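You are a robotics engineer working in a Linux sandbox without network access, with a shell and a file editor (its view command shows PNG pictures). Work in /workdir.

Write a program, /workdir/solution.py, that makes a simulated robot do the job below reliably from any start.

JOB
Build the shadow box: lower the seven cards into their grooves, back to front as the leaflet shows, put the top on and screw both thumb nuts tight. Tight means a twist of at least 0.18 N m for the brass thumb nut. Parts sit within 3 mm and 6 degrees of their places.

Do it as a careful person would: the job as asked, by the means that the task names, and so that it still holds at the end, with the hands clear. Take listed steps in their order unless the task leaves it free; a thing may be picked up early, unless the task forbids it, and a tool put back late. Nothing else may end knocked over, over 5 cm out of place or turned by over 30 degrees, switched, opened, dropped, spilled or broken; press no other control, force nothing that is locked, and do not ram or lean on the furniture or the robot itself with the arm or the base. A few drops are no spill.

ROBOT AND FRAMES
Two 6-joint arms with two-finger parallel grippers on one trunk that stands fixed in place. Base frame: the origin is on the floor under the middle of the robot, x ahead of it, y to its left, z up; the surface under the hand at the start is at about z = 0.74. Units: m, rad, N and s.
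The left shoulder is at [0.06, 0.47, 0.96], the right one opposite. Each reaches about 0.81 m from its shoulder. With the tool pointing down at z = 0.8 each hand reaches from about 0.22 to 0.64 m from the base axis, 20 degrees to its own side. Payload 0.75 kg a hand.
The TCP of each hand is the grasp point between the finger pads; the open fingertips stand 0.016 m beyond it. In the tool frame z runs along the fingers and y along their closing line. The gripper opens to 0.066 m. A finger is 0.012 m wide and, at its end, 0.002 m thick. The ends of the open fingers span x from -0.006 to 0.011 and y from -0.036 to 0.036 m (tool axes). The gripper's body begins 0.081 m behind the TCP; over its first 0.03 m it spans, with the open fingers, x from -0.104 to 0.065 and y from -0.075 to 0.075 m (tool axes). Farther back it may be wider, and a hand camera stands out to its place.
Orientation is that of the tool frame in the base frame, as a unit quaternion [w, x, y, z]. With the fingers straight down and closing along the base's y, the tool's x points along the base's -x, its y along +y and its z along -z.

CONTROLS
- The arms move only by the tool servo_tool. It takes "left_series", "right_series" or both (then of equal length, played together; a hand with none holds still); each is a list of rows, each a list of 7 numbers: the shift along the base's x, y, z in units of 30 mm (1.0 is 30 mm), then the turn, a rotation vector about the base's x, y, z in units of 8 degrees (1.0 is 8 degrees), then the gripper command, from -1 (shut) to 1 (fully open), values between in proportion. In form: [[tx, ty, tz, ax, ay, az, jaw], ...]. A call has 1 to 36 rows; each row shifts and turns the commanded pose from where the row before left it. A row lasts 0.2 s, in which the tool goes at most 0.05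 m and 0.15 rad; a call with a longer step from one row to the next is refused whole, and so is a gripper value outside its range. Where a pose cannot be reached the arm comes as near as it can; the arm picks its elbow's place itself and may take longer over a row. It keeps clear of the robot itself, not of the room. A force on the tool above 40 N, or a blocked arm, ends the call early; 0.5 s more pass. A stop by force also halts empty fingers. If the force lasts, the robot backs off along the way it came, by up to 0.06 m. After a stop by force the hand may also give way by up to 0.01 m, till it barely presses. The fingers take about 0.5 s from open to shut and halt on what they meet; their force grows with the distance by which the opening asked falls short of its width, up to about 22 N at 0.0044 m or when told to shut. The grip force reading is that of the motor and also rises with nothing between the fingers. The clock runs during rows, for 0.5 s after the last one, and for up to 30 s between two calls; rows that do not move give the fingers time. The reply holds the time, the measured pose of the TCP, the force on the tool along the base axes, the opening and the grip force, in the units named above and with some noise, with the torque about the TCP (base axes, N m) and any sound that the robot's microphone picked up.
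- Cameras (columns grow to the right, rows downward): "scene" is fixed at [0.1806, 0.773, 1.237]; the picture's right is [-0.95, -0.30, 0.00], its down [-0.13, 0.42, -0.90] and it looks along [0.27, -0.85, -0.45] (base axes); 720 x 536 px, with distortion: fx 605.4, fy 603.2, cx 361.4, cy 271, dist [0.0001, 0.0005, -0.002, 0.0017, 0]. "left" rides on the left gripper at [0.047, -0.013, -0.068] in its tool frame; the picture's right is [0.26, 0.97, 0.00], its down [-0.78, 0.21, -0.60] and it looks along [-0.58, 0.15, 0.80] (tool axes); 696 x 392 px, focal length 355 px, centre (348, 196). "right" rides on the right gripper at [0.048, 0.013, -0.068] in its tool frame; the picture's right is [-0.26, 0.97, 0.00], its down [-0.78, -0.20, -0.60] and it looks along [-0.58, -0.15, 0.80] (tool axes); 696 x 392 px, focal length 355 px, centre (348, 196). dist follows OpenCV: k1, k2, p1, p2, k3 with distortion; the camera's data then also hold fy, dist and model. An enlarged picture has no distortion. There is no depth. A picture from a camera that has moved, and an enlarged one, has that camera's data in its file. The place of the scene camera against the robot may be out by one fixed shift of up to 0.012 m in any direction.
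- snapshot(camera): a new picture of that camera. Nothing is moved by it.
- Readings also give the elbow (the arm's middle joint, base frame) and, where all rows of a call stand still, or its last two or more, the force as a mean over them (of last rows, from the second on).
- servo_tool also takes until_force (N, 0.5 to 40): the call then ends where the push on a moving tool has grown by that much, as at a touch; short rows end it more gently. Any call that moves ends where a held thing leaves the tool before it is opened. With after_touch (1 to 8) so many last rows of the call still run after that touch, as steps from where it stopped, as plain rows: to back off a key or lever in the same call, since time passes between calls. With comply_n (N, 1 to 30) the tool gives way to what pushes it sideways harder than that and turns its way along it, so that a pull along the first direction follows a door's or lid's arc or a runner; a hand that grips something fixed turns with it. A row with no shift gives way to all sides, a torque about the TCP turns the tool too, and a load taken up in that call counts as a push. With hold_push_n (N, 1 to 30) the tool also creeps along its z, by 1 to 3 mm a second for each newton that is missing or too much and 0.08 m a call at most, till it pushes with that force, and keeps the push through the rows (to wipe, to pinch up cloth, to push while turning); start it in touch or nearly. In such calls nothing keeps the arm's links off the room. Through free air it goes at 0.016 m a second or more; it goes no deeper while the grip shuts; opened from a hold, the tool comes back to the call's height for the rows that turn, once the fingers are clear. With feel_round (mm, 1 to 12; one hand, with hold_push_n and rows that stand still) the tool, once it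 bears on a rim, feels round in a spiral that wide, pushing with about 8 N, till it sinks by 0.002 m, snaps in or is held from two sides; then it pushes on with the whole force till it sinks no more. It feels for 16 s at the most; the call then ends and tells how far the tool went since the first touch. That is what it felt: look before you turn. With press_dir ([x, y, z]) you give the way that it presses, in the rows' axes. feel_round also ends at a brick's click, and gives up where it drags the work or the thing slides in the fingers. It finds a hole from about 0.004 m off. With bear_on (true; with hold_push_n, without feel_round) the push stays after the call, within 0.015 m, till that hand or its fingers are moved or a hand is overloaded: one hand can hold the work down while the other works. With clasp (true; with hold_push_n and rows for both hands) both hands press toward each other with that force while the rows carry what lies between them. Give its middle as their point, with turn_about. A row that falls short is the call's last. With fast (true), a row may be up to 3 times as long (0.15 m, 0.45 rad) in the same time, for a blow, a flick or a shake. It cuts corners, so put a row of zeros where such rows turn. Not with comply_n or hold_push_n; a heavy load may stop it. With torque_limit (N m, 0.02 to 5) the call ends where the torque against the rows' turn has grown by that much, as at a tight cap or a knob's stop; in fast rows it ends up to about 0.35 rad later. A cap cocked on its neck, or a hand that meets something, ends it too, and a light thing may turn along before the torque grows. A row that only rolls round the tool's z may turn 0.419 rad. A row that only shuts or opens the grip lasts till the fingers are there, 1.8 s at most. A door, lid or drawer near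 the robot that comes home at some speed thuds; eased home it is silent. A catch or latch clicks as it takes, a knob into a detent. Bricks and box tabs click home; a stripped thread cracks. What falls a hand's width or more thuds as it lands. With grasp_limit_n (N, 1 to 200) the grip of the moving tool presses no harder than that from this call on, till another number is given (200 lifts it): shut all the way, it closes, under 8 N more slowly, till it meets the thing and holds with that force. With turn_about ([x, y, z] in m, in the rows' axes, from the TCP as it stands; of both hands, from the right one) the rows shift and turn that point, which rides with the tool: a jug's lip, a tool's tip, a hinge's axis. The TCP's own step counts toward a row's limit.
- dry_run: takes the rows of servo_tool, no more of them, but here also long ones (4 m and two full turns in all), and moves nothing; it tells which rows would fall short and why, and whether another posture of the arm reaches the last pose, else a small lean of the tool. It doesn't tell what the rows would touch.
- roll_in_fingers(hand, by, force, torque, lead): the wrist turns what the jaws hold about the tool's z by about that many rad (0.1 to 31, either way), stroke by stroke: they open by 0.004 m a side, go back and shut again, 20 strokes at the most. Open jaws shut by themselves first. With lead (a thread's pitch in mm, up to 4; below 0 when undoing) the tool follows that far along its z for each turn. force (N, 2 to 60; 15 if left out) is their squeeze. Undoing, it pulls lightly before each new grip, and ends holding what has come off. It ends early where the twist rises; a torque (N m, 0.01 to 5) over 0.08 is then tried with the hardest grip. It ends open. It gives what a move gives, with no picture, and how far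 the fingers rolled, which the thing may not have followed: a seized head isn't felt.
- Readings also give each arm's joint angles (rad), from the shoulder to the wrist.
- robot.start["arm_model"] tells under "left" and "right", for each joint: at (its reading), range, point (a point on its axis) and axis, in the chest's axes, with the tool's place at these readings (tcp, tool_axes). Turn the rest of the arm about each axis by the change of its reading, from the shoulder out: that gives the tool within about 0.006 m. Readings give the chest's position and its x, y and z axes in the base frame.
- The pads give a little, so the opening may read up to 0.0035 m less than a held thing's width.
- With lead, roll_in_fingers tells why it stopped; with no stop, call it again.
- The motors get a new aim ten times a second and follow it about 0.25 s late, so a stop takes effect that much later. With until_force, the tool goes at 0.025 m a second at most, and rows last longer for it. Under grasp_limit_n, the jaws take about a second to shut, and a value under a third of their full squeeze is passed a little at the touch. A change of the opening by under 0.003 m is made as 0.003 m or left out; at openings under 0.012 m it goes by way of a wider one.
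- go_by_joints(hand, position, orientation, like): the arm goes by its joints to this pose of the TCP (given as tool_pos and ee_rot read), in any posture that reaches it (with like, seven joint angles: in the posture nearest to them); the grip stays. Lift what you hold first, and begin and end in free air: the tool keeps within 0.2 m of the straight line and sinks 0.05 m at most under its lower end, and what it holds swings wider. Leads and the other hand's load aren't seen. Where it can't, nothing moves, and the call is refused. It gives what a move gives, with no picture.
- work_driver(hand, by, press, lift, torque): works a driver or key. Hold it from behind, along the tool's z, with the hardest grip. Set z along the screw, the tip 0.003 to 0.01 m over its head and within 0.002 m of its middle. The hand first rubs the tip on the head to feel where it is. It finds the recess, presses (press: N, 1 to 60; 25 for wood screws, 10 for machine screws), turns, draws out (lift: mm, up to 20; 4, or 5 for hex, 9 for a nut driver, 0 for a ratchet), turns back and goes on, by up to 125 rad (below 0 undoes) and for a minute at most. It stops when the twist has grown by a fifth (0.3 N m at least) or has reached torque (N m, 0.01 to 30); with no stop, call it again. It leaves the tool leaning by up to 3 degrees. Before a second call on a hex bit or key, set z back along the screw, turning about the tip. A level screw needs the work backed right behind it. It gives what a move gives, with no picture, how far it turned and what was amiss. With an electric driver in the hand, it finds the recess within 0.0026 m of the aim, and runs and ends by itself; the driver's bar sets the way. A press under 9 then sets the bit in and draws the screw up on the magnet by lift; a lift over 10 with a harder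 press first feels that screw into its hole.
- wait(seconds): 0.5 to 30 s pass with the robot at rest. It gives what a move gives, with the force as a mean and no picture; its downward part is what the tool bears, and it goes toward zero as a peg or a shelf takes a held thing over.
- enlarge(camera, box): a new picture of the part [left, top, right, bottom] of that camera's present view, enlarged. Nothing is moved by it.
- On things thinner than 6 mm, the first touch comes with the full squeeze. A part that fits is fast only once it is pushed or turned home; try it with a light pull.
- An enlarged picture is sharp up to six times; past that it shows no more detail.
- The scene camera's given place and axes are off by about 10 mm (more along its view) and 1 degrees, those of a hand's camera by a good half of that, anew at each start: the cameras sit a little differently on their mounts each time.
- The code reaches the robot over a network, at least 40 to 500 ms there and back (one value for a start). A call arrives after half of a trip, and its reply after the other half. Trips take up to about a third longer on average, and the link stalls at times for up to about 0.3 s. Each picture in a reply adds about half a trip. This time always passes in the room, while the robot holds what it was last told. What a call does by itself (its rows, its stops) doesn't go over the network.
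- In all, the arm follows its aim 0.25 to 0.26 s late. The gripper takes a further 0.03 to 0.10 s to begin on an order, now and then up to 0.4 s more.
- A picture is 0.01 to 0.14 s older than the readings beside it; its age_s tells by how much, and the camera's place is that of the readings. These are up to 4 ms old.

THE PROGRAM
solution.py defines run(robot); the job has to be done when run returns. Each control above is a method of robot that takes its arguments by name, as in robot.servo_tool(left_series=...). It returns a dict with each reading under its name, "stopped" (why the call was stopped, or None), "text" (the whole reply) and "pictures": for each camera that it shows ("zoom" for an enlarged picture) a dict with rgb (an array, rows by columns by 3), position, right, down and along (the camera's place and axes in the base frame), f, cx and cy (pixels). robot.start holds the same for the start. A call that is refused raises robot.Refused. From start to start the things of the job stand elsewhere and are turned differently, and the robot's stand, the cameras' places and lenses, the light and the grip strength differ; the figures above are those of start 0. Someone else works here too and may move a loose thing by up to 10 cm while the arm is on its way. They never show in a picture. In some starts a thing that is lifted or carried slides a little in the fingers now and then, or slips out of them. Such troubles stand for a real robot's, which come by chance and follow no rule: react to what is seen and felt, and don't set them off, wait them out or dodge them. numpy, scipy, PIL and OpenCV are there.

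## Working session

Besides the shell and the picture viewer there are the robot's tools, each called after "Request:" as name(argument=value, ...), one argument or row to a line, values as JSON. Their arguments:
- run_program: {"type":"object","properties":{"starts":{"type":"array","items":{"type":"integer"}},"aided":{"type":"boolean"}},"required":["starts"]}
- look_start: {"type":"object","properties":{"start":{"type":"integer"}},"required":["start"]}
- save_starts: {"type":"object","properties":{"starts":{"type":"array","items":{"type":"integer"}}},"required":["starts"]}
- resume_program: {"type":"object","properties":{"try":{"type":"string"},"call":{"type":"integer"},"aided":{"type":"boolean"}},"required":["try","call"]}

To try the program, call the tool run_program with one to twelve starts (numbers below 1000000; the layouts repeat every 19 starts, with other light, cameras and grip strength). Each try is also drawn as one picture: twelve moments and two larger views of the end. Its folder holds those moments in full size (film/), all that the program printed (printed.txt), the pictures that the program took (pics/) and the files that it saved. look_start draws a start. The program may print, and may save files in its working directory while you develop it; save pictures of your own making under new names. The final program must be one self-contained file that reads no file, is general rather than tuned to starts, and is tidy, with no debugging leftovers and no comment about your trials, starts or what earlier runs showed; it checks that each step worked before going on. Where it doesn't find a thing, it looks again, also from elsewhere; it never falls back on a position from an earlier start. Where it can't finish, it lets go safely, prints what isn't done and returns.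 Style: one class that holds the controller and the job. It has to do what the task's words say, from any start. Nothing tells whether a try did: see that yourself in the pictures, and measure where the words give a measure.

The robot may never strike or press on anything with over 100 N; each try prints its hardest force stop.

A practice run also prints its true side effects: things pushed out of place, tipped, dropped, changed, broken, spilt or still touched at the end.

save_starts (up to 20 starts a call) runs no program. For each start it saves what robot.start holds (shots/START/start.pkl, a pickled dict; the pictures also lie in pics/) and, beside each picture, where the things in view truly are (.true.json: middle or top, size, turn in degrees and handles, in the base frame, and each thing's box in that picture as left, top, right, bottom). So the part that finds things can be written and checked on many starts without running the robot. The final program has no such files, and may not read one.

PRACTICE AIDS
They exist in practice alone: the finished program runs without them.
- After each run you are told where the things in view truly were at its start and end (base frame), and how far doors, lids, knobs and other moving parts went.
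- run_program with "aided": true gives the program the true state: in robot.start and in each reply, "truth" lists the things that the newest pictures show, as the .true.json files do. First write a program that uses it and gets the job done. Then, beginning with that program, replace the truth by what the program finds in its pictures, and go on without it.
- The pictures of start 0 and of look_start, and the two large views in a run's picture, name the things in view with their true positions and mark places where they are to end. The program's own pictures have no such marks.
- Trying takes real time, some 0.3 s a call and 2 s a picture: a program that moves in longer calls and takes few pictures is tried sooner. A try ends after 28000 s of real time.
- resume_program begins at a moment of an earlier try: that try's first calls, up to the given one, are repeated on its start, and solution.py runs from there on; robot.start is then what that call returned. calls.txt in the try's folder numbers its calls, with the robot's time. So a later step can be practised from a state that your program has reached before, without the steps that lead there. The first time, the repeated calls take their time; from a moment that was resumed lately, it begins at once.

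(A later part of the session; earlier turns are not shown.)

View /workdir/runs/032_start25/film.png

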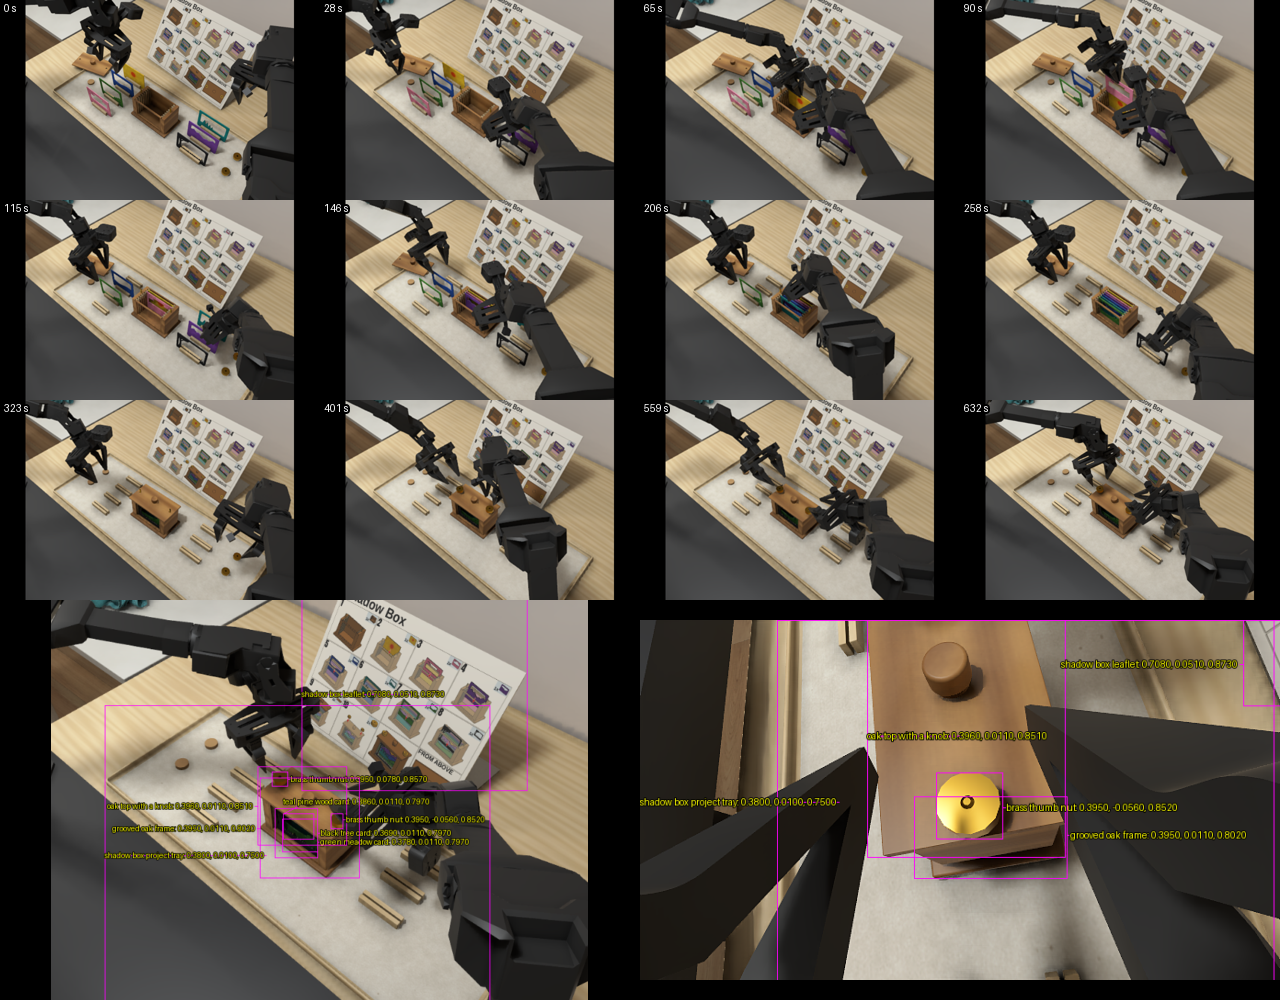

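```bash
cd /workdir && sed -n '/STEP putting the left/,$p' runs/032_start25/log.txt | grep -v " mv " | cut -c1-190 | head -190
```

```text
196 314.8 STEP putting the left nut on
198 318.5 find nut 0.588 [ 454.68 -299.81  744.29   -0.      0.     -0.  ]
201 326.4 nut 0.718 1 [ 0.1   0.88  0.8   0.29 -0.26  0.  ] [ 6.86 -0.42 69.76] in frame [  58.61 -308.28    0.13]
207 334.9 grip 0.024 29.9
211 341.9 frame 0.616 [ 0.21 -0.14  1.36  0.35 -0.04  0.02]
213 343.4 nut 0.804 1 [ 0.97 -0.09  1.   -0.09 -1.11  0.  ] [ 5.6   0.65 21.26] in frame [  4.06  67.94 132.34]
213 343.4 box 0.659 [-1.5   1.75 -1.34 -0.11  0.02 -0.09]
214 345.1 hole [ -0.52  -1.85 118.61]
215 346.3 hole [  1.71   1.12 122.29]
216 347.6 hole [  0.03  -1.38 115.65]
217 348.9 hole [  2.35   3.11 128.61]
218 350.1 hole [ -0.78  -1.28 115.15]
219 351.3 hole [ -1.3   -0.58 118.44]
221 352.9 nut 0.78 1 [-0.06  0.11  0.02  0.55 -0.25 -0.  ] [ 5.67  0.74 21.21] in frame [  1.39  69.84 114.83]
221 352.9 box 0.472 [-1.01  1.48  1.08  0.28 -0.1  -0.05]
221 352.9 hole [  2.54   1.92 113.42]
223 354.6 nut 0.757 1 [-0.16  0.04  0.13 -0.38  0.14 -0.  ] [ 5.75  0.73 21.01] in frame [ -0.96  66.42 129.95]
223 354.6 box 0.687 [ 1.05  0.5  -1.09 -0.11  0.11  0.34]
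224 356.2 hole [ -2.79   1.11 123.66]
225 357.4 hole [  1.96  -0.01 117.11]
226 358.7 hole [  0.01  -1.21 117.51]
227 359.9 hole [  1.02  -0.5  121.13]
228 361.1 hole [ -0.31   1.3  121.05]
229 362.5 hole [ -1.2    0.07 119.6 ]
231 364.4 nut 0.84 0.952 [-0.24  0.14  0.15  0.04  0.1  -0.  ] [ 5.91  0.8  20.75] in frame [ -0.06  66.3  106.02]
231 364.4 box 0.574 [-0.65  0.13  0.06  0.05 -0.07 -0.27]
231 364.4 hole [  0.42  -0.74 105.91]
233 367.4 STEP putting the right nut on
235 371.0 find nut 0.379 [ 384.21 -299.19  744.48   -0.     -0.     -0.  ]
237 372.9 find nut 0.622 [ 384.54 -300.54  744.28   -0.      0.     -0.01]
239 376.2 nut 0.846 1 [ 0.15  1.27  1.11  0.2  -0.01  0.  ] [ 1.97  6.28 62.46] in frame [  -9.29 -311.8     2.99]
242 380.2 grip 0.023 30.1
246 386.4 frame 0.65 [ 0.97 -2.11  0.93 -0.25  0.06 -0.06]
248 387.9 nut 0.765 1 [ 0.76  1.4   0.93  0.31 -0.73  0.  ] [ 3.67  0.94 20.61] in frame [  1.05 -65.98 128.96]
248 387.9 box 0.775 [ 0.57  1.98  0.59 -0.01  0.04 -0.19]
249 389.4 hole [ -0.22   0.46 123.25]
251 391.2 nut 0.786 1 [-0.01  0.06  0.12  0.2  -0.1   0.  ] [ 3.7   1.   20.49] in frame [ -0.1  -68.83 105.58]
251 391.2 box 0.765 [ 0.13 -0.47  0.35  0.24 -0.44 -0.38]
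251 391.2 hole [  1.05  -0.92 105.5 ]
253 394.1 STEP tightening the right nut
256 402.0 nut 0.796 1 [ 1.82 -2.09  2.78 -0.44  0.52 -0.  ] [-2.72 -3.48 43.62] in frame [  1.82  64.91 106.38]
261 409.7 grip 0.025 11.4
263 414.3 wobble [16.76 12.71 -0.11]
264 414.3 nut 0.848 1 [-0.09 -1.96  1.69 -1.35 -0.13  0.  ] [-0.75 -3.27 59.29] in frame [ -0.09 -68.96 105.29]
264 414.3 box 0.513 [-1.33 -2.6  -0.46 -0.85  0.18  0.01]
264 414.3 off [  0.1    1.76 -44.53]
270 421.1 nut 0.795 1 [ 0.89 -1.25  1.66 -0.33  0.04 -0.  ] [ 0.57 -0.78 12.5 ] in frame [  0.89 -68.25 105.26]
270 421.1 box 0.604 [-0.07 -0.22 -0.41 -0.13  0.26  0.21]
270 421.1 off [0.09 0.74 1.57]
270 421.1 height 4.907
273 427.0 nut 0.779 1 [ 0.04 -0.92  1.8  -0.21  0.01 -0.  ] [ 1.13 -0.33 16.12] in frame [  0.04 -67.92 105.4 ]
273 427.0 box 0.575 [ 0.34  0.39  0.72  0.08  0.05 -0.46]
273 427.0 off [-0.44  0.27 -1.3 ]
273 427.0 height 4.17
276 433.4 nut 0.817 1 [ 0.31 -0.76  0.63 -0.14 -0.05  0.  ] [ 1.48 -0.05 19.45] in frame [  0.31 -67.76 104.23]
276 433.4 box 0.578 [ 0.22  0.46  0.3   0.1  -0.15  0.17]
276 433.4 off [-0.66  0.04 -3.92]
281 438.6 nut 0.774 1 [-0.05 -1.1   0.44 -0.09  0.1   0.  ] [ 1.46  1.08 17.1 ] in frame [ -0.05 -68.1  104.04]
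281 438.6 box 0.603 [-0.2  -0.18 -0.11 -0.04 -0.04  0.08]
281 438.6 off [-0.75 -0.98 -1.62]
281 438.6 height 3.506
284 445.4 nut 0.769 1 [ 0.56 -0.99 -0.11  0.01  0.17 -0.  ] [ 0.1   0.07 20.91] in frame [  0.56 -67.99 103.49]
284 445.4 box 0.594 [ 0.61 -0.37 -0.11 -0.12 -0.15 -0.2 ]
284 445.4 off [ 0.67  0.04 -4.78]
289 450.6 nut 0.761 1 [ 0.69 -0.92  0.06 -0.02  0.07 -0.  ] [-0.27  0.28 13.49] in frame [  0.69 -67.92 103.66]
289 450.6 box 0.622 [-0.13 -0.   -0.05 -0.02  0.19  0.3 ]
289 450.6 off [ 0.98 -0.33  2.42]
291 452.1 nut 0.775 1 [-0.19 -0.82  0.13  0.05  0.13 -0.  ] [ 0.58  1.04 16.27] in frame [ -0.19 -67.82 103.73]
291 452.1 box 0.602 [-0.51  0.19  0.07  0.03  0.09  0.05]
291 452.1 off [ 0.11 -1.03 -0.37]
291 452.1 height 3.095
294 458.0 nut 0.759 1 [ 0.36 -0.99 -0.39  0.04 -0.18 -0.  ] [-1.4   0.06 19.64] in frame [  0.36 -67.99 103.21]
294 458.0 box 0.593 [ 0.41 -0.18 -0.09 -0.05 -0.08  0.03]
294 458.0 off [ 2.09  0.01 -3.29]
298 462.0 nut 0.746 1 [-0.22 -0.96 -0.41  0.09  0.06  0.  ] [ 1.48  0.45 16.1 ] in frame [ -0.22 -67.96 103.19]
298 462.0 box 0.587 [-0.33  0.09  0.04  0.06  0.01 -0.04]
298 462.0 off [-0.79 -0.44  0.27]
298 462.0 height 2.617
301 467.9 nut 0.784 1 [-0.32 -1.11 -0.92 -0.04  0.08 -0.  ] [-0.01  1.08 20.83] in frame [ -0.32 -68.11 102.68]
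301 467.9 box 0.588 [ 0.23 -0.21  0.18  0.03 -0.22 -0.4 ]
301 467.9 off [ 0.83 -1.   -3.78]
306 473.1 nut 0.778 1 [ 0.17 -0.86 -1.18  0.05  0.29 -0.  ] [ 0.42  0.9  17.04] in frame [  0.17 -67.86 102.42]
306 473.1 box 0.599 [-0.28  0.19 -0.11  0.16  0.07  0.09]
306 473.1 off [ 0.32 -0.93 -0.17]
306 473.1 height 2.119
309 479.5 nut 0.776 1 [ 0.27 -0.57 -1.22 -0.16  0.13  0.  ] [-0.29  0.82 19.88] in frame [  0.27 -67.57 102.38]
309 479.5 box 0.594 [-0.2   0.06  0.05 -0.06  0.26 -0.  ]
309 479.5 off [ 1.11 -0.78 -2.55]
312 482.2 nut 0.749 1 [ 0.25 -0.81 -1.08 -0.06 -0.13 -0.  ] [ 0.18  0.91 17.35] in frame [  0.25 -67.81 102.52]
312 482.2 box 0.597 [ 0.21 -0.07  0.29  0.01 -0.05  0.09]
312 482.2 off [ 0.51 -0.85 -0.02]
312 482.2 height 1.653
315 487.7 nut 0.808 1 [ 0.41 -0.59 -2.   -0.15 -0.16  0.  ] [ 0.61 -1.8  19.07] in frame [  0.41 -67.59 101.6 ]
315 487.7 box 0.615 [ 0.43  0.21 -0.21  0.03 -0.14  0.05]
315 487.7 off [ 0.08  1.75 -1.33]
315 487.7 height 1.253
318 496.6 nut 0.821 1 [-1.38 -0.86 -1.91 -0.26  0.07 -0.  ] [ 0.96  0.11 21.86] in frame [ -1.38 -67.86 101.69]
318 496.6 box 0.566 [-1.15 -0.05 -0.33 -0.09  0.15 -0.51]
318 496.6 off [-0.14  0.01 -4.19]
320 498.1 nut 0.8 1 [ 0.35 -0.95 -1.84 -0.01 -0.17  0.  ] [ 0.44  0.21 17.12] in frame [  0.35 -67.95 101.76]
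320 498.1 box 0.592 [ 0.21 -0.02 -0.55 -0.06  0.05 -0.08]
320 498.1 off [ 0.17 -0.27  0.24]
320 498.1 height 1.632
323 504.1 nut 0.808 1 [-0.07 -0.82 -1.72  0.11 -0.2  -0.  ] [ 1.79  0.3  20.33] in frame [ -0.07 -67.82 101.88]
323 504.1 box 0.548 [-0.03  0.29  0.47  0.09  0.09 -0.27]
323 504.1 off [-0.92 -0.31 -2.28]
328 509.2 nut 0.778 1 [ 0.13 -1.28 -1.96 -0.03 -0.01  0.  ] [ 1.   -0.2  19.56] in frame [  0.13 -68.28 101.64]
328 509.2 box 0.582 [-0.11 -0.43  0.11 -0.04  0.01  0.2 ]
328 509.2 off [-0.34  0.24 -1.45]
328 509.2 height 0.877
331 517.2 nut 0.794 1 [ 0.08 -0.66 -2.98  0.03 -0.09  0.  ] [ 0.51 -0.12 22.8 ] in frame [  0.08 -67.66 100.62]
331 517.2 box 0.562 [-0.17  0.24 -0.23  0.05 -0.08  0.15]
331 517.2 off [ 0.24  0.14 -4.11]
336 522.4 nut 0.801 1 [ 0.33 -0.67 -2.34  0.07  0.03  0.  ] [ 0.92  0.78 17.47] in frame [  0.33 -67.67 101.26]
336 522.4 box 0.591 [ 0.11  0.27 -0.19 -0.03  0.26  0.04]
336 522.4 off [-0.26 -0.73  0.71]
336 522.4 height 0.804
339 531.0 nut 0.802 1 [-0.67 -1.34 -2.67 -0.05 -0.39 -0.  ] [-1.42 -2.14 17.1 ] in frame [ -0.67 -68.34 100.93]
339 531.0 box 0.598 [-0.04 -0.29  0.24  0.06 -0.25 -0.2 ]
339 531.0 off [2.09 2.13 1.72]
344 536.1 nut 0.772 1 [-0.11 -1.19 -2.5  -0.21 -0.19 -0.  ] [-0.6  -1.65 15.95] in frame [ -0.11 -68.19 101.1 ]
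344 536.1 box 0.585 [-0.08 -0.33  0.2  -0.07  0.03 -0.05]
344 536.1 off [1.24 1.58 2.81]
346 537.6 nut 0.772 1 [ 0.19 -1.01 -2.86  0.   -0.14  0.  ] [ 0.08  0.12 19.16] in frame [  0.19 -68.01 100.74]
346 537.6 box 0.566 [ 0.25 -0.13  0.02  0.01 -0.09 -0.04]
346 537.6 off [ 0.55 -0.1  -0.3 ]
346 537.6 height 0.13
347 543.7    servo_tool STOP stopped in row 17 (right hand): the torque grew by the amount asked; the commanded pose is now the measured one ['stopped in row 17 (right hand): the torque grew
348 544.9 twist 0.176 0.023 2.294
349 546.1 twist 0.252 0.023 2.329
350 547.3 twist 0.232 0.023 2.376
351 548.5 twist 0.236 0.023 2.418
352 549.8 twist 0.292 0.023 2.452
357 556.1 STEP tightening the left nut
360 560.7 nut 0.806 0.345
360 560.7 TROUBLE tightening the left nut the nut is not at the fingers
366 568.2 STEP tightening the left nut
369 571.0 nut 0.845 1 [ 0.96 -0.68 -3.53  0.27  0.66  0.  ] [-7.16  2.44 45.9 ] in frame [  0.96 -67.68 100.07]
372 576.1 grip 0.024 11.2
374 585.1 wobble [ 11.11 -21.78  -0.3 ]
375 585.1 nut 0.871 1 [0.91 0.81 1.97 0.43 0.22 0.  ] [ 8.6  -3.3  55.53] in frame [  0.91  67.81 105.57]
375 585.1 box 0.985 [ 1.19  1.78 -0.17  0.1   0.09  0.24]
375 585.1 off [ -3.61   0.45 -42.16]
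380 590.7 nut 0.776 0.738 [-0.13 -1.07  2.47  0.48 -0.02 -0.  ] [ 1.54 -0.46 13.56] in frame [ -0.13  65.93 106.07]
380 590.7 box 0.987 [ 0.17  0.28 -0.16  0.19  0.    0.23]
380 590.7 off [-0.85  0.41  0.03]
380 590.7 height 5.408
383 593.8 nut 0.84 0.346
383 593.8 TROUBLE tightening the left nut the nut is not at the fingers
389 601.0 STEP tightening the left nut
392 604.0 nut 0.818 0.58 [ 0.63 -1.95 -2.98  0.09  0.53  0.  ] [-1.29  2.46 39.82] in frame [  0.63 -68.95 100.62]
395 609.1 grip 0.024 11.3
397 616.7 wobble [ 11.59 -16.48  -0.27]
398 616.7 nut 0.862 1 [ 0.42 -0.43  2.13  0.42  0.1  -0.  ] [ 1.47 -4.44 56.62] in frame [  0.42  66.57 105.73]
398 616.7 box 0.993 [0.07 0.25 0.09 0.04 0.09 0.09]
398 616.7 off [  2.4    1.25 -42.76]
403 622.2 nut 0.77 0.727 [ 0.91 -0.78  2.32  0.46  0.02 -0.  ] [ 1.96 -0.72 13.68] in frame [  0.91  66.22 105.92]
403 622.2 box 0.985 [ 0.66  0.15 -0.13  0.08 -0.03  0.07]
403 622.2 off [-1.18  0.73 -0.05]
403 622.2 height 5.355
406 625.0 nut 0.842 0.367
406 625.0 TROUBLE tightening the left nut the nut is not at the fingers
412 632.1 DUMP log.pkl
```

```bash
cd /workdir && sed -n '/STEP tightening the left/,$p' runs/032_start0/log.txt | cut -c1-330 | head -90
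```

```text
306 558.5 STEP tightening the left nut
307 561.9   mv right [ 404. -122.  899.] [-92.  55.  -2.] err [-0.5  0.2  4.3] 0.8deg st 0.390 F [-2.2, 0.2, 0.4] op 0.0504
308 563.2   mv right [ 404. -117.  876.] [-92.  55.  -2.] err [ 0.2 -0.6 -1.1] 0.3deg st 0.389 F [5.0, 2.2, -0.8] op 0.0504
309 563.2 nut 0.864 0.643 [-0.14 -0.8  -2.81  0.35 -0.16 -0.  ] [-5.99 -0.58 43.44] in frame [ -0.14 -67.8  100.79]
310 565.5   mv right [405. -98. 859.] [-92.  55.  -2.] err [-0.9 -1.2 -2.1] 0.5deg st 0.399 F [-0.1, -1.4, -2.2] op 0.0504
311 566.8   mv right [405. -98. 859.] [-92.  55.  -2.] err [-0.6  0.2 -0.7] 0.2deg st 0.399 F [-4.4, -2.8, -2.1] op 0.0504
312 569.0 grip 0.024 10.2
313 576.5   mv left [410.  49. 899.] [-52.   0.   0.] err [-0.3  0.2 -4.2] 3.1deg st 0.565 F [5.5, -6.5, 1.1] op 0.0353
314 578.6 wobble [ 14.59 -21.71  -0.65]
315 578.6 nut 0.91 1 [ 0.29  2.81  0.54  0.45 -0.16 -0.  ] [ 1.12 -3.69 56.29] in frame [  0.29  69.81 104.14]
315 578.6 box 0.84 [-1.62  3.45 -0.8   0.62  0.51 -0.43]
315 578.6 off [  3.97   0.6  -40.94]
316 580.7   mv left [410.  52. 882.] [88.  0.  0.] err [ -0.5   1.1 -10.9] 1.6deg st 0.558 F [9.0, -9.7, 1.3] op 0.0353
317 582.0   mv left [410.  52. 882.] [88.  0.  0.] err [-0.3  0.5  2.4] 0.3deg st 0.558 F [-5.6, 6.2, -2.9] op 0.0353
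318 583.7   mv left [410.  52. 864.] [88.  0.  0.] err [-0.2  0.2 -3.6] 0.2deg st 0.555 F [5.8, -6.5, -0.3] op 0.0353
319 585.1   mv left [410.  52. 864.] [88.  0.  0.] err [ 0.1 -0.6  3.8] 0.5deg st 0.555 F [-2.0, 3.6, -2.2] op 0.0353
320 586.4   mv left [410.  52. 864.] [88.  0.  0.] err [0.2 0.4 0.6] 0.2deg st 0.555 F [-1.4, 1.3, -0.5] op 0.0353
321 586.4 nut 0.868 0.834 [ 0.42 -0.01  1.12 -0.3  -0.97  0.  ] [ 1.62  0.27 15.44] in frame [  0.42  66.99 104.72]
321 586.4 box 0.956 [ 0.48 -0.01 -1.   -0.28 -0.17 -0.15]
321 586.4 off [-0.91 -0.21 -1.89]
321 586.4 height 5.446
324 589.6 nut 0.782 0.71 [ 0.54 -0.38  2.36  0.29 -0.62 -0.  ] [ 1.85 -0.95 15.75] in frame [  0.54  66.62 105.96]
324 589.6 box 0.935 [ 0.7   0.5  -0.08  0.43 -0.02  0.31]
324 589.6 off [-1.27  0.53 -1.68]
324 589.6 height 4.93
327 592.8 nut 0.805 1 [ 0.07 -0.62  2.42 -0.35 -0.71 -0.  ] [ 1.99 -1.59 14.57] in frame [  0.07  66.38 106.02]
327 592.8 box 0.966 [ 0.64 -0.78  0.78 -0.17 -0.22  0.33]
327 592.8 off [-1.73 -0.54 -0.41]
327 592.8 height 4.833
330 597.2 nut 0.744 1 [-1.89  1.03  1.3  -0.47 -0.76  0.  ] [-0.24 -1.62 12.  ] in frame [ -1.89  68.03 104.9 ]
330 597.2 box 0.634 [-2.07 -0.18 -0.13 -0.67 -0.25 -0.28]
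330 597.2 off [ 0.1  -1.49  1.77]
330 597.2 height 5.225
331 600.8    servo_tool STOP stopped in row 9 (left hand): the torque grew by the amount asked; the commanded pose is now the measured one ['left hand out of reach, approached as far as the arm can: row 8 (row 8: joint 6 at its end (1 is at the shoulder); short by 0.002 m and 0.14 rad)', 'stopped in row 9 (left hand): the torque
332 602.1 twist 0.275 0.023 -3.025
333 603.5 twist 0.275 0.023 -3.026
334 604.8 twist 0.287 0.023 -3.026
336 608.2   mv left [407.  51. 916.] [132.   0.  -0.] err [ 0.6 -1.4 -2.2] 0.2deg st 0.566 F [1.7, -2.5, -0.9] op 0.036
337 609.5   mv left [408.  52. 898.] [-52.   0.   0.] err [ 0.6 -3.3 21.6] 176.2deg st 0.561 F [-8.6, 8.6, -4.9] op 0.036
338 611.6 wobble [ 15.18 -21.36   0.71]
339 611.6 nut 0.831 1 [ 0.94  0.78  2.17  0.4  -0.08  0.  ] [ 1.42  1.93 78.46] in frame [  0.94  67.78 105.77]
339 611.6 box 0.708 [-1.31  1.13 -0.41  0.11  0.04 -1.57]
339 611.6 off [  5.99   1.41 -64.76]
341 622.5   mv left [409.  54. 880.] [86.  0.  0.] err [ 2.2 -0.1  1.6] 2.2deg st 0.556 F [-10.6, 12.2, -1.9] op 0.036
342 623.8   mv left [409.  54. 880.] [86.  0.  0.] err [ -1.4   1.  -12.5] 1.1deg st 0.556 F [9.0, -10.9, 1.2] op 0.036
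343 625.2   mv left [409.  54. 880.] [86.  0.  0.] err [ 0.8 -0.3  2.8] 0.3deg st 0.556 F [8.5, -7.9, 1.6] op 0.036
344 626.6   mv left [409.  54. 880.] [86.  0.  0.] err [-0.3  1.1  0.5] 0.5deg st 0.556 F [-6.1, 7.8, -2.4] op 0.036
345 628.1   mv left [409.  54. 862.] [86.  0.  0.] err [-0.4  0.1 -2.3] 0.3deg st 0.553 F [6.8, -7.3, 0.4] op 0.036
346 629.5   mv left [409.  54. 862.] [86.  0.  0.] err [-0.2 -0.5  2.5] 0.6deg st 0.553 F [3.6, -3.8, 0.5] op 0.036
347 630.9   mv left [409.  54. 862.] [86.  0.  0.] err [0.4 0.3 0.3] 0.3deg st 0.553 F [-9.0, 7.7, -1.8] op 0.036
348 630.9 nut 0.816 0.807 [ 1.29 -0.23  2.07  0.3  -0.38 -0.  ] [ 1.24 -0.61 14.19] in frame [  1.29  66.77 105.67]
348 630.9 box 0.975 [ 1.53  0.59 -0.01  0.16 -0.08  0.43]
348 630.9 off [-0.49  0.56 -0.09]
348 630.9 height 4.89
351 634.1 nut 0.797 0.623 [ 0.54 -0.58  1.88  0.49 -0.25 -0.  ] [ 0.87 -0.73 14.62] in frame [  0.54  66.42 105.48]
351 634.1 box 0.926 [ 0.61  0.49 -0.47  0.33  0.05  0.33]
351 634.1 off [-0.32  0.47 -0.58]
351 634.1 height 4.965
354 637.6 nut 0.781 1 [-0.63 -0.6   1.77 -0.1  -0.1   0.  ] [ 0.1  -0.33 17.15] in frame [ -0.63  66.4  105.37]
354 637.6 box 0.862 [-0.55 -0.52  0.28 -0.16 -0.15  0.06]
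354 637.6 off [ 0.33  0.01 -2.82]
355 643.0   mv left [409.  53. 862.] [87.  0.  0.] err [-1.7  0.3 -2. ] 1.9deg st 0.553 F [-7.8, 8.4, -1.8] op 0.036
356 644.4   mv left [409.  53. 862.] [87.  0.  0.] err [ 1.8 -0.4 -1. ] 0.1deg st 0.553 F [8.2, -8.0, 0.6] op 0.036
357 645.8   mv left [409.  53. 862.] [87.  0.  0.] err [0.2 0.9 1.6] 0.1deg st 0.553 F [-7.0, 7.2, -2.0] op 0.036
358 647.3   mv left [409.  53. 862.] [87.  0.  0.] err [-0.8 -0.3 -0.2] 0.2deg st 0.553 F [-8.1, 8.5, -1.9] op 0.036
359 647.3 nut 0.84 0.801 [ 0.7   0.2   1.11  0.16 -0.13 -0.  ] [-0.19 -1.21 14.68] in frame [  0.7   67.2  104.71]
359 647.3 box 0.982 [ 0.04  0.5  -0.59 -0.12 -0.05 -0.3 ]
359 647.3 off [ 0.95  1.22 -0.52]
359 647.3 height 4.841
362 650.5 nut 0.846 0.609 [ 0.5  -0.82  2.53  0.5  -0.2  -0.  ] [-0.94 -0.36 15.46] in frame [  0.5   66.18 106.13]
362 650.5 box 0.979 [0.41 0.07 0.53 0.34 0.03 0.39]
362 650.5 off [ 1.53  0.6  -1.06]
362 650.5 height 4.602
365 653.8 nut 0.825 1 [ 0.64 -0.59  1.17 -0.36 -0.45  0.  ] [-1.39 -0.56 15.71] in frame [  0.64  66.41 104.77]
365 653.8 box 0.974 [-0.23 -0.61 -0.01 -0.16  0.11 -0.21]
365 653.8 off [ 1.    1.38 -1.08]
365 653.8 height 4.367
368 657.7 nut 0.794 1 [ 1.46  0.04  1.53 -0.32 -0.06  0.  ] [-1.19  0.24 17.93] in frame [  1.46  67.04 105.13]
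368 657.7 box 0.65 [ 0.86 -0.83  0.27 -0.48 -0.14 -0.5 ]
368 657.7 off [-0.33  0.15 -3.77]
370 670.6   mv left [411.  53. 862.] [87.  0.  0.] err [-0.6 -2.3  7. ] 2.0deg st 0.554 F [1.5, -0.3, 4.1] op 0.0364
371 672.0   mv left [411.  53. 862.] [87.  0.  0.] err [-2.2 -1.3 -2.9] 0.6deg st 0.554 F [-7.3, 7.4, 2.6] op 0.036
372 673.3   mv left [411.  53. 862.] [87.  0.  0.] err [ 0.4  0.1 -3. ] 0.2deg st 0.554 F [2.2, -4.0, 3.9] op 0.036
373 674.7   mv left [411.  53. 862.] [87.  0.  0.] err [-0.8  1.1 -1.6] 0.4deg st 0.554 F [-9.4, 9.5, -2.0] op 0.0364
374 674.7 nut 0.802 0.82 [ 1.3  -0.16  1.47  0.53 -0.11 -0.  ] [ 1.99 -1.91 12.87] in frame [  1.3   66.84 105.07]
374 674.7 box 0.977 [ 0.49  0.55 -0.25  0.08 -0.01 -0.35]
374 674.7 off [-1.22  1.86  1.48]
374 674.7 height 4.631
377 678.0 nut 0.825 0.664 [-0.52 -0.32  2.07  0.62  0.11  0.  ] [ 1.54 -0.35 12.86] in frame [ -0.52  66.68 105.67]
377 678.0 box 0.536 [-1.06 -0.09  1.19  0.    0.01  0.1 ]
```

```bash
cd /workdir && sed -n '/STEP tightening the left/,$p' runs/032_start1/log.txt | grep -v " mv " | cut -c1-230 | head -70; sed -n '/STEP drawing/,/STEP the yellow/p' runs/032_start1/log.txt | cut -c1-200
```

```text
330 611.5 STEP tightening the left nut
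333 617.8 nut 0.86 0.284
333 617.8 TROUBLE tightening the left nut the nut is not at the fingers
339 626.5 STEP tightening the left nut
342 629.6 nut 0.859 0.903 [-0.11  1.46 -1.57  0.25  0.15  0.  ] [-4.98  0.45 44.57] in frame [ -0.11 -65.54 102.03]
346 638.2 grip 0.024 10.4
348 647.8 wobble [ 13.61 -20.13  -2.05]
349 647.8 nut 0.798 1 [ 1.74  0.92  2.07 -0.04 -0.12  0.  ] [ 3.61 -7.07 53.96] in frame [  1.74  67.92 105.67]
349 647.8 box 0.976 [ 0.33  0.16  0.1  -0.16 -0.03 -0.53]
349 647.8 off [  0.74   3.77 -40.57]
354 654.9 nut 0.735 1 [ 0.28  1.12  2.25  0.5  -0.06  0.  ] [ 0.11  0.73 14.  ] in frame [  0.28  68.12 105.85]
354 654.9 box 0.837 [-0.26  1.26 -0.37  0.19 -0.    0.33]
354 654.9 off [ 0.56 -0.78 -0.4 ]
354 654.9 height 5.403
357 658.3 nut 0.818 0.865 [ 3.03 -0.08  2.79  0.51  0.07  0.  ] [-0.12 -0.25 14.16] in frame [  3.03  66.92 106.39]
357 658.3 box 0.989 [ 1.88 -0.72  0.45 -0.05 -0.04 -0.33]
357 658.3 off [ 0.69  0.32 -0.56]
357 658.3 height 5.401
360 662.0 nut 0.765 1 [ 0.6  -0.08  2.   -0.16 -0.14 -0.  ] [ 0.36 -0.25 11.82] in frame [  0.6   66.92 105.6 ]
360 662.0 box 0.662 [-0.5  -0.26 -0.31 -0.    0.12 -0.12]
360 662.0 off [ 0.37 -0.2   1.86]
360 662.0 height 5.318
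363 668.6 nut 0.743 0.838 [ 1.73  1.76  2.1   0.59 -0.31 -0.  ] [ 3.16 -1.58 14.65] in frame [  1.73  68.76 105.7 ]
363 668.6 box 0.676 [ 0.07  1.13 -0.31 -0.12  0.4   0.  ]
363 668.6 off [ 1.95  3.16 -1.23]
363 668.6 height 5.558
366 673.0 nut 0.754 0.905 [ 2.21 -0.4   2.72  0.46 -0.63 -0.  ] [ 2.54 -3.49 17.15] in frame [  2.21  66.6  106.32]
366 673.0 box 0.842 [ 0.29 -0.62  0.04 -0.14 -0.04 -0.61]
366 673.0 off [ 1.42  4.26 -3.98]
371 677.7 nut 0.782 0.865 [ 1.18 -0.27  2.9   0.26 -0.29 -0.  ] [ 2.55 -6.5  15.65] in frame [  1.18  66.73 106.5 ]
371 677.7 box 0.843 [ 0.62  0.01  0.24  0.14 -0.29  0.01]
371 677.7 off [ 3.73  6.43 -2.07]
376 682.5 nut 0.771 0.856 [1.07 0.08 2.39 0.13 0.02 0.  ] [ 2.36 -6.56 13.02] in frame [  1.07  67.08 105.99]
376 682.5 box 0.847 [-0.41  0.07 -0.19 -0.08  0.19  0.06]
376 682.5 off [3.97 6.42 0.44]
381 687.2 nut 0.793 0.949 [ 0.89 -0.27  2.78 -0.05 -0.13 -0.  ] [ 1.53 -6.52 12.34] in frame [  0.89  66.73 106.38]
381 687.2 box 0.842 [-0.33  0.05  0.03  0.05  0.09  0.12]
381 687.2 off [4.58 5.92 1.19]
386 692.2 nut 0.793 0.871 [ 0.61 -0.49  2.85  0.08 -0.27  0.  ] [ 1.46 -6.51 12.55] in frame [  0.61  66.51 106.45]
386 692.2 box 0.848 [-0.39 -0.12  0.04  0.06 -0.02  0.12]
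386 692.2 off [4.67 5.97 1.  ]
390 697.1 height 5.744
393 700.0 nut 0.76 1 [-4.02 -1.37  2.24  0.38 -0.3  -0.  ] [-2.27 -6.5  12.98] in frame [ -4.02  65.63 105.84]
393 700.0 box 0.536 [-2.42  0.01  0.81  0.73 -0.    0.75]
393 700.0 off [7.31 3.73 2.82]
398 704.8 nut 0.761 1 [-0.79 -0.03  0.57 -0.33 -0.37 -0.  ] [-2.39 -6.51 13.1 ] in frame [ -0.79  66.97 104.17]
398 704.8 box 0.392 [-0.35 -0.47  0.45 -0.38  0.05 -0.16]
398 704.8 off [7.44 3.78 2.78]
403 709.7 nut 0.745 1 [-1.38 -0.1   0.39 -0.49 -0.46 -0.  ] [-2.6  -6.67 13.45] in frame [ -1.38  66.9  103.99]
403 709.7 box 0.504 [ 0.3   0.54 -0.66  0.54  0.07  0.6 ]
403 709.7 off [7.71 4.12 2.68]
408 714.4 nut 0.764 1 [-2.29  0.48  0.81 -0.73 -0.86 -0.  ] [-2.39 -6.87 13.67] in frame [ -2.29  67.48 104.41]
408 714.4 box 0.472 [-0.55  0.42  0.41  0.15  0.03  0.34]
408 714.4 off [7.66 4.61 2.73]
413 719.2 nut 0.744 1 [-2.28  0.73  0.88 -0.94 -1.44 -0.  ] [-2.16 -6.97 14.09] in frame [ -2.28  67.73 104.48]
413 719.2 box 0.472 [-0.14  1.32  0.26  0.24 -0.05  0.35]
413 719.2 off [7.63 5.02 2.29]
417 724.0 height 3.342
420 726.9 nut 0.726 1 [-4.44 -0.94  1.07 -0.96 -2.27 -0.  ] [-1.82 -6.87 15.46] in frame [ -4.44  66.06 104.67]
420 726.9 box 0.448 [-0.74 -0.67  1.25  0.09  0.02  0.37]
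420 726.9 off [7.43 5.51 1.64]
425 731.6 nut 0.742 1 [-3.86 -0.41  0.36 -1.02 -2.5  -0.  ] [-1.69 -7.05 15.46] in frame [ -3.86  66.59 103.96]
425 731.6 box 0.484 [-0.3   0.55  0.04  0.21  0.03  0.27]
425 731.6 off [7.36 5.8  1.3 ]
430 736.5 nut 0.706 1 [-4.17 -0.21  0.29 -1.01 -2.69  0.  ] [-1.64 -6.98 15.54] in frame [ -4.17  66.79 103.89]
430 736.5 box 0.307 [-0.74  1.   -0.6   0.18 -0.12  0.14]
430 736.5 off [7.33 5.97 1.07]
435 741.2 nut 0.704 0.991 [-5.32 -0.65  1.35 -0.92 -3.25  0.  ] [-1.46 -7.1  15.73] in frame [ -5.32  66.35 104.95]
435 741.2 box 0.341 [-1.05  1.59  0.36  0.34 -0.01  0.5 ]
435 741.2 off [ 7.25  6.25 -0.14]
 20  38.0 STEP drawing the frame near
 21  43.1   mv right [ 462. -140.  954.] [65. 26. -7.] err [-0.6 -0.5 -3.6] 1.6deg st 0.481 F [-1.0, 0.9, -2.3] op 0.066
 22  49.0   mv left [570.  40. 903.] [ 90. -46.   0.] err [ -3.9   0.8 -10.3] 3.1deg st 0.591 F [-10.5, 6.8, -1.9] op 0.066
 23  49.0 frame 0.738 [ 0.33  0.59 -0.29  0.03  0.01  0.05]
 24  51.3   mv left [592.  23. 852.] [ 90. -46.   0.] err [-8.4  6.2 -3.8] 0.5deg st 0.613 F [7.8, -4.6, -0.1] op 0.026
 25  52.7   mv left [592.  23. 852.] [ 90. -46.   0.] err [-8.6  7.5 -2.9] 1.0deg st 0.613 F [5.2, -3.2, -0.6] op 0.026
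 26  54.2   mv left [592.  23. 852.] [ 90. -46.   0.] err [-8.8  7.7 -5.3] 0.7deg st 0.613 F [16.6, -9.5, -0.3] op 0.026
 27  55.7   mv left [592.  23. 852.] [ 90. -46.   0.] err [-7.8  7.2  3.6] 0.7deg st 0.613 F [-11.9, 5.7, -1.1] op 0.026
 28  57.2   mv left [592.  23. 852.] [ 90. -46.   0.] err [-8.3  8.2 -5.4] 1.0deg st 0.613 F [9.4, -4.9, -1.9] op 0.026
 29  58.3   mv left [592.  23. 832.] [ 90. -46.   0.] err [-7.9  6.2 14.4] 0.8deg st 0.613 F [-16.6, 9.7, 3.1] op 0.026
 30  59.4   mv left [592.  23. 832.] [ 90. -46.   0.] err [-7.5  4.9 13.9] 1.0deg st 0.613 F [17.7, -8.3, 9.6] op 0.026
 31  60.4   mv left [592.  23. 832.] [ 90. -46.   0.] err [-7.8  4.2 14.3] 1.3deg st 0.613 F [-10.6, 4.6, 10.3] op 0.0257
 32  61.5   mv left [592.  23. 832.] [ 90. -46.   0.] err [-7.9  4.4 14.4] 1.5deg st 0.613 F [16.9, -8.6, 15.5] op 0.026
 33  62.6   mv left [592.  23. 832.] [ 90. -46.   0.] err [-7.8  4.3 14.5] 1.6deg st 0.613 F [1.3, -1.0, 15.4] op 0.026
 34  63.8 grip 0.005 33.4
 35  65.5   mv left [576.  33. 854.] [ 91. -47.  -1.] err [-0.6  1.2 -8. ] 0.8deg st 0.591 F [-15.9, 7.7, 8.8] op 0.0035
 36  68.2   mv left [477.  19. 854.] [ 91. -47.  -1.] err [ 4.8  4.5 -8.5] 0.9deg st 0.515 F [2.3, 0.0, 5.0] op 0.0035
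 37  69.8   mv left [477.  19. 851.] [ 91. -47.  -1.] err [-2.3  1.1 -5.7] 0.6deg st 0.515 F [8.3, -3.1, 4.5] op 0.0035
 38  71.3   mv left [477.  19. 851.] [ 91. -47.  -1.] err [-2.4  0.9 -5.6] 0.8deg st 0.515 F [5.5, 0.0, 1.5] op 0.0035
 39  72.7   mv left [477.  19. 851.] [ 91. -47.  -1.] err [-3.5  0.5 -5.4] 0.7deg st 0.515 F [-4.2, 3.2, -1.5] op 0.0035
 40  74.2   mv left [477.  19. 851.] [ 91. -47.  -1.] err [-2.7  0.2 -5.3] 0.6deg st 0.515 F [-1.3, 0.0, -2.8] op 0.0035
 41  75.6   mv left [477.  19. 844.] [ 91. -47.  -1.] err [-0.9 -0.2  1.6] 0.4deg st 0.515 F [-6.8, 4.5, -2.3] op 0.0035
 43  78.9   mv left [476.  19. 896.] [ 91. -47.  -1.] err [ 1.3 -1.5  0.1] 0.7deg st 0.519 F [-5.2, 3.4, -2.6] op 0.0265
 44  80.9   mv right [ 356. -147.  954.] [65. 26. -7.] err [ 0.6 -0.   3.6] 0.5deg st 0.399 F [2.1, 1.7, 0.7] op 0.066
 45  80.9 frame 0.754 [-11.17  -1.95  -0.17  -0.03   0.03   2.76]
 45  80.9 STEP the yellow card
```

```bash
cd /workdir && sed -n '/^357 658.3 nut/,/^390 /p' runs/032_start1/log.txt | cut -c1-200 | head -60; sed -n '/STEP tightening the right/,/STEP tightening the left/p' runs/032_start1/log.txt | grep -E "twist|height|STOP" | cut -c1-100;  sed -n '/STEP tightening the right/,/STEP tightening the left/p' runs/032_start0/log.txt | grep -E "twist|height|STOP" | cut -c1-100
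```

```text
357 658.3 nut 0.818 0.865 [ 3.03 -0.08  2.79  0.51  0.07  0.  ] [-0.12 -0.25 14.16] in frame [  3.03  66.92 106.39]
357 658.3 box 0.989 [ 1.88 -0.72  0.45 -0.05 -0.04 -0.33]
357 658.3 off [ 0.69  0.32 -0.56]
357 658.3 height 5.401
360 662.0 nut 0.765 1 [ 0.6  -0.08  2.   -0.16 -0.14 -0.  ] [ 0.36 -0.25 11.82] in frame [  0.6   66.92 105.6 ]
360 662.0 box 0.662 [-0.5  -0.26 -0.31 -0.    0.12 -0.12]
360 662.0 off [ 0.37 -0.2   1.86]
360 662.0 height 5.318
363 668.6 nut 0.743 0.838 [ 1.73  1.76  2.1   0.59 -0.31 -0.  ] [ 3.16 -1.58 14.65] in frame [  1.73  68.76 105.7 ]
363 668.6 box 0.676 [ 0.07  1.13 -0.31 -0.12  0.4   0.  ]
363 668.6 off [ 1.95  3.16 -1.23]
363 668.6 height 5.558
366 673.0 nut 0.754 0.905 [ 2.21 -0.4   2.72  0.46 -0.63 -0.  ] [ 2.54 -3.49 17.15] in frame [  2.21  66.6  106.32]
366 673.0 box 0.842 [ 0.29 -0.62  0.04 -0.14 -0.04 -0.61]
366 673.0 off [ 1.42  4.26 -3.98]
367 674.6   mv left [440.  71. 862.] [88.  0.  0.] err [-4.3 -1.7  4.3] 47.4deg st 0.561 F [-5.9, 6.8, -0.8] op 0.0362
368 675.6   mv left [440.  71. 862.] [88.  0.  0.] err [-5.6 -2.9  4.3] 47.0deg st 0.561 F [-6.6, 7.3, 0.1] op 0.0362
369 676.6   mv left [440.  71. 862.] [88.  0.  0.] err [-6.  -3.3  4.3] 46.9deg st 0.561 F [-4.2, 6.0, 1.7] op 0.0362
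370 677.7   mv left [440.  71. 862.] [88.  0.  0.] err [-6.7 -3.7  2.5] 46.8deg st 0.561 F [-12.9, 14.9, -1.6] op 0.0362
371 677.7 nut 0.782 0.865 [ 1.18 -0.27  2.9   0.26 -0.29 -0.  ] [ 2.55 -6.5  15.65] in frame [  1.18  66.73 106.5 ]
371 677.7 box 0.843 [ 0.62  0.01  0.24  0.14 -0.29  0.01]
371 677.7 off [ 3.73  6.43 -2.07]
372 679.3   mv left [440.  71. 863.] [88.  0.  0.] err [-6.5 -3.6  2. ] 46.7deg st 0.561 F [-8.0, 10.4, 0.8] op 0.0362
373 680.3   mv left [440.  71. 863.] [88.  0.  0.] err [-6.6 -3.3  0.2] 46.5deg st 0.561 F [-13.0, 14.5, -0.6] op 0.0362
374 681.3   mv left [440.  71. 863.] [88.  0.  0.] err [-6.7 -3.3 -0.7] 46.4deg st 0.561 F [-10.4, 12.9, -0.1] op 0.0362
375 682.5   mv left [440.  71. 863.] [88.  0.  0.] err [-6.6 -3.6 -0.7] 46.3deg st 0.561 F [-0.3, 2.7, 2.5] op 0.0365
376 682.5 nut 0.771 0.856 [1.07 0.08 2.39 0.13 0.02 0.  ] [ 2.36 -6.56 13.02] in frame [  1.07  67.08 105.99]
376 682.5 box 0.847 [-0.41  0.07 -0.19 -0.08  0.19  0.06]
376 682.5 off [3.97 6.42 0.44]
377 684.1   mv left [440.  71. 863.] [88.  0.  0.] err [-6.7 -4.  -0.7] 46.1deg st 0.561 F [-8.2, 11.8, 1.0] op 0.0365
378 685.2   mv left [440.  71. 863.] [88.  0.  0.] err [-6.7 -4.1 -0.7] 46.1deg st 0.561 F [-7.3, 10.5, 1.5] op 0.0365
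379 686.2   mv left [440.  71. 863.] [88.  0.  0.] err [-6.4 -4.4 -0.9] 46.0deg st 0.561 F [4.6, -2.2, 2.9] op 0.0365
380 687.2   mv left [440.  71. 863.] [88.  0.  0.] err [-6.4 -4.5 -1.1] 46.0deg st 0.561 F [4.0, 0.9, 5.0] op 0.0365
381 687.2 nut 0.793 0.949 [ 0.89 -0.27  2.78 -0.05 -0.13 -0.  ] [ 1.53 -6.52 12.34] in frame [  0.89  66.73 106.38]
381 687.2 box 0.842 [-0.33  0.05  0.03  0.05  0.09  0.12]
381 687.2 off [4.58 5.92 1.19]
382 688.9   mv left [440.  71. 863.] [88.  0.  0.] err [-6.2 -4.4 -1.2] 45.8deg st 0.561 F [3.4, 1.8, 4.2] op 0.0365
383 690.0   mv left [440.  71. 863.] [88.  0.  0.] err [-6.6 -4.5 -1.1] 45.8deg st 0.561 F [-7.9, 13.8, 1.4] op 0.0365
384 691.1   mv left [440.  71. 863.] [88.  0.  0.] err [-6.7 -4.6 -0.8] 45.5deg st 0.561 F [-4.9, 11.1, 2.5] op 0.0365
385 692.2   mv left [440.  71. 863.] [88.  0.  0.] err [-6.7 -4.7 -0.9] 45.4deg st 0.561 F [0.7, 4.3, 4.5] op 0.0365
386 692.2 nut 0.793 0.871 [ 0.61 -0.49  2.85  0.08 -0.27  0.  ] [ 1.46 -6.51 12.55] in frame [  0.61  66.51 106.45]
386 692.2 box 0.848 [-0.39 -0.12  0.04  0.06 -0.02  0.12]
386 692.2 off [4.67 5.97 1.  ]
387 693.8   mv left [439.  70. 863.] [88.  0.  0.] err [-6.  -4.5 -1.1] 45.3deg st 0.560 F [3.1, 1.6, 6.8] op 0.0365
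388 694.9   mv left [439.  70. 863.] [88.  0.  0.] err [-6.  -4.6 -1.1] 45.3deg st 0.560 F [-3.5, 10.9, 2.3] op 0.0365
389 696.0   mv left [439.  70. 863.] [88.  0.  0.] err [-6.  -4.7 -1. ] 45.0deg st 0.560 F [4.6, 2.3, 7.4] op 0.0365
390 697.1   mv left [439.  70. 863.] [88.  0.  0.] err [-6.1 -4.7 -0.9] 45.1deg st 0.560 F [6.6, 0.5, 6.9] op 0.0365
279 508.0 height 4.89
284 517.2 height 5.879
289 526.5 height 5.417
292 533.4 height 5.115
295 541.4 height 4.613
298 548.3 height 4.242
301 555.3 height 3.955
307 565.6 height 2.648
310 572.2 height 2.16
313 579.3 height 1.889
316 585.6 height 1.581
319 592.2 height 1.169
320 596.7    servo_tool STOP stopped in row 13 (right hand): the torque grew by the amount asked; th
321 598.6 twist 0.131 0.023 1.475
322 600.0 twist 0.264 0.023 1.503
323 601.5 twist 0.244 0.023 1.552
324 602.9 twist 0.263 0.023 1.589
325 604.4 twist 0.303 0.023 1.617
265 472.8 height 5.429
268 478.9 height 4.987
271 485.1 height 4.399
274 491.1 height 3.736
277 496.9 height 3.254
280 502.9 height 2.719
283 508.8 height 2.421
286 515.3 height 1.832
289 521.4 height 1.444
292 527.6 height 1.083
295 535.2 height 0.838
298 542.8 height 0.298
299 549.0    servo_tool STOP stopped in row 17 (right hand): the torque grew by the amount asked; th
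300 550.4 twist 0.276 0.023 2.399
301 551.7 twist 0.293 0.023 2.438
```

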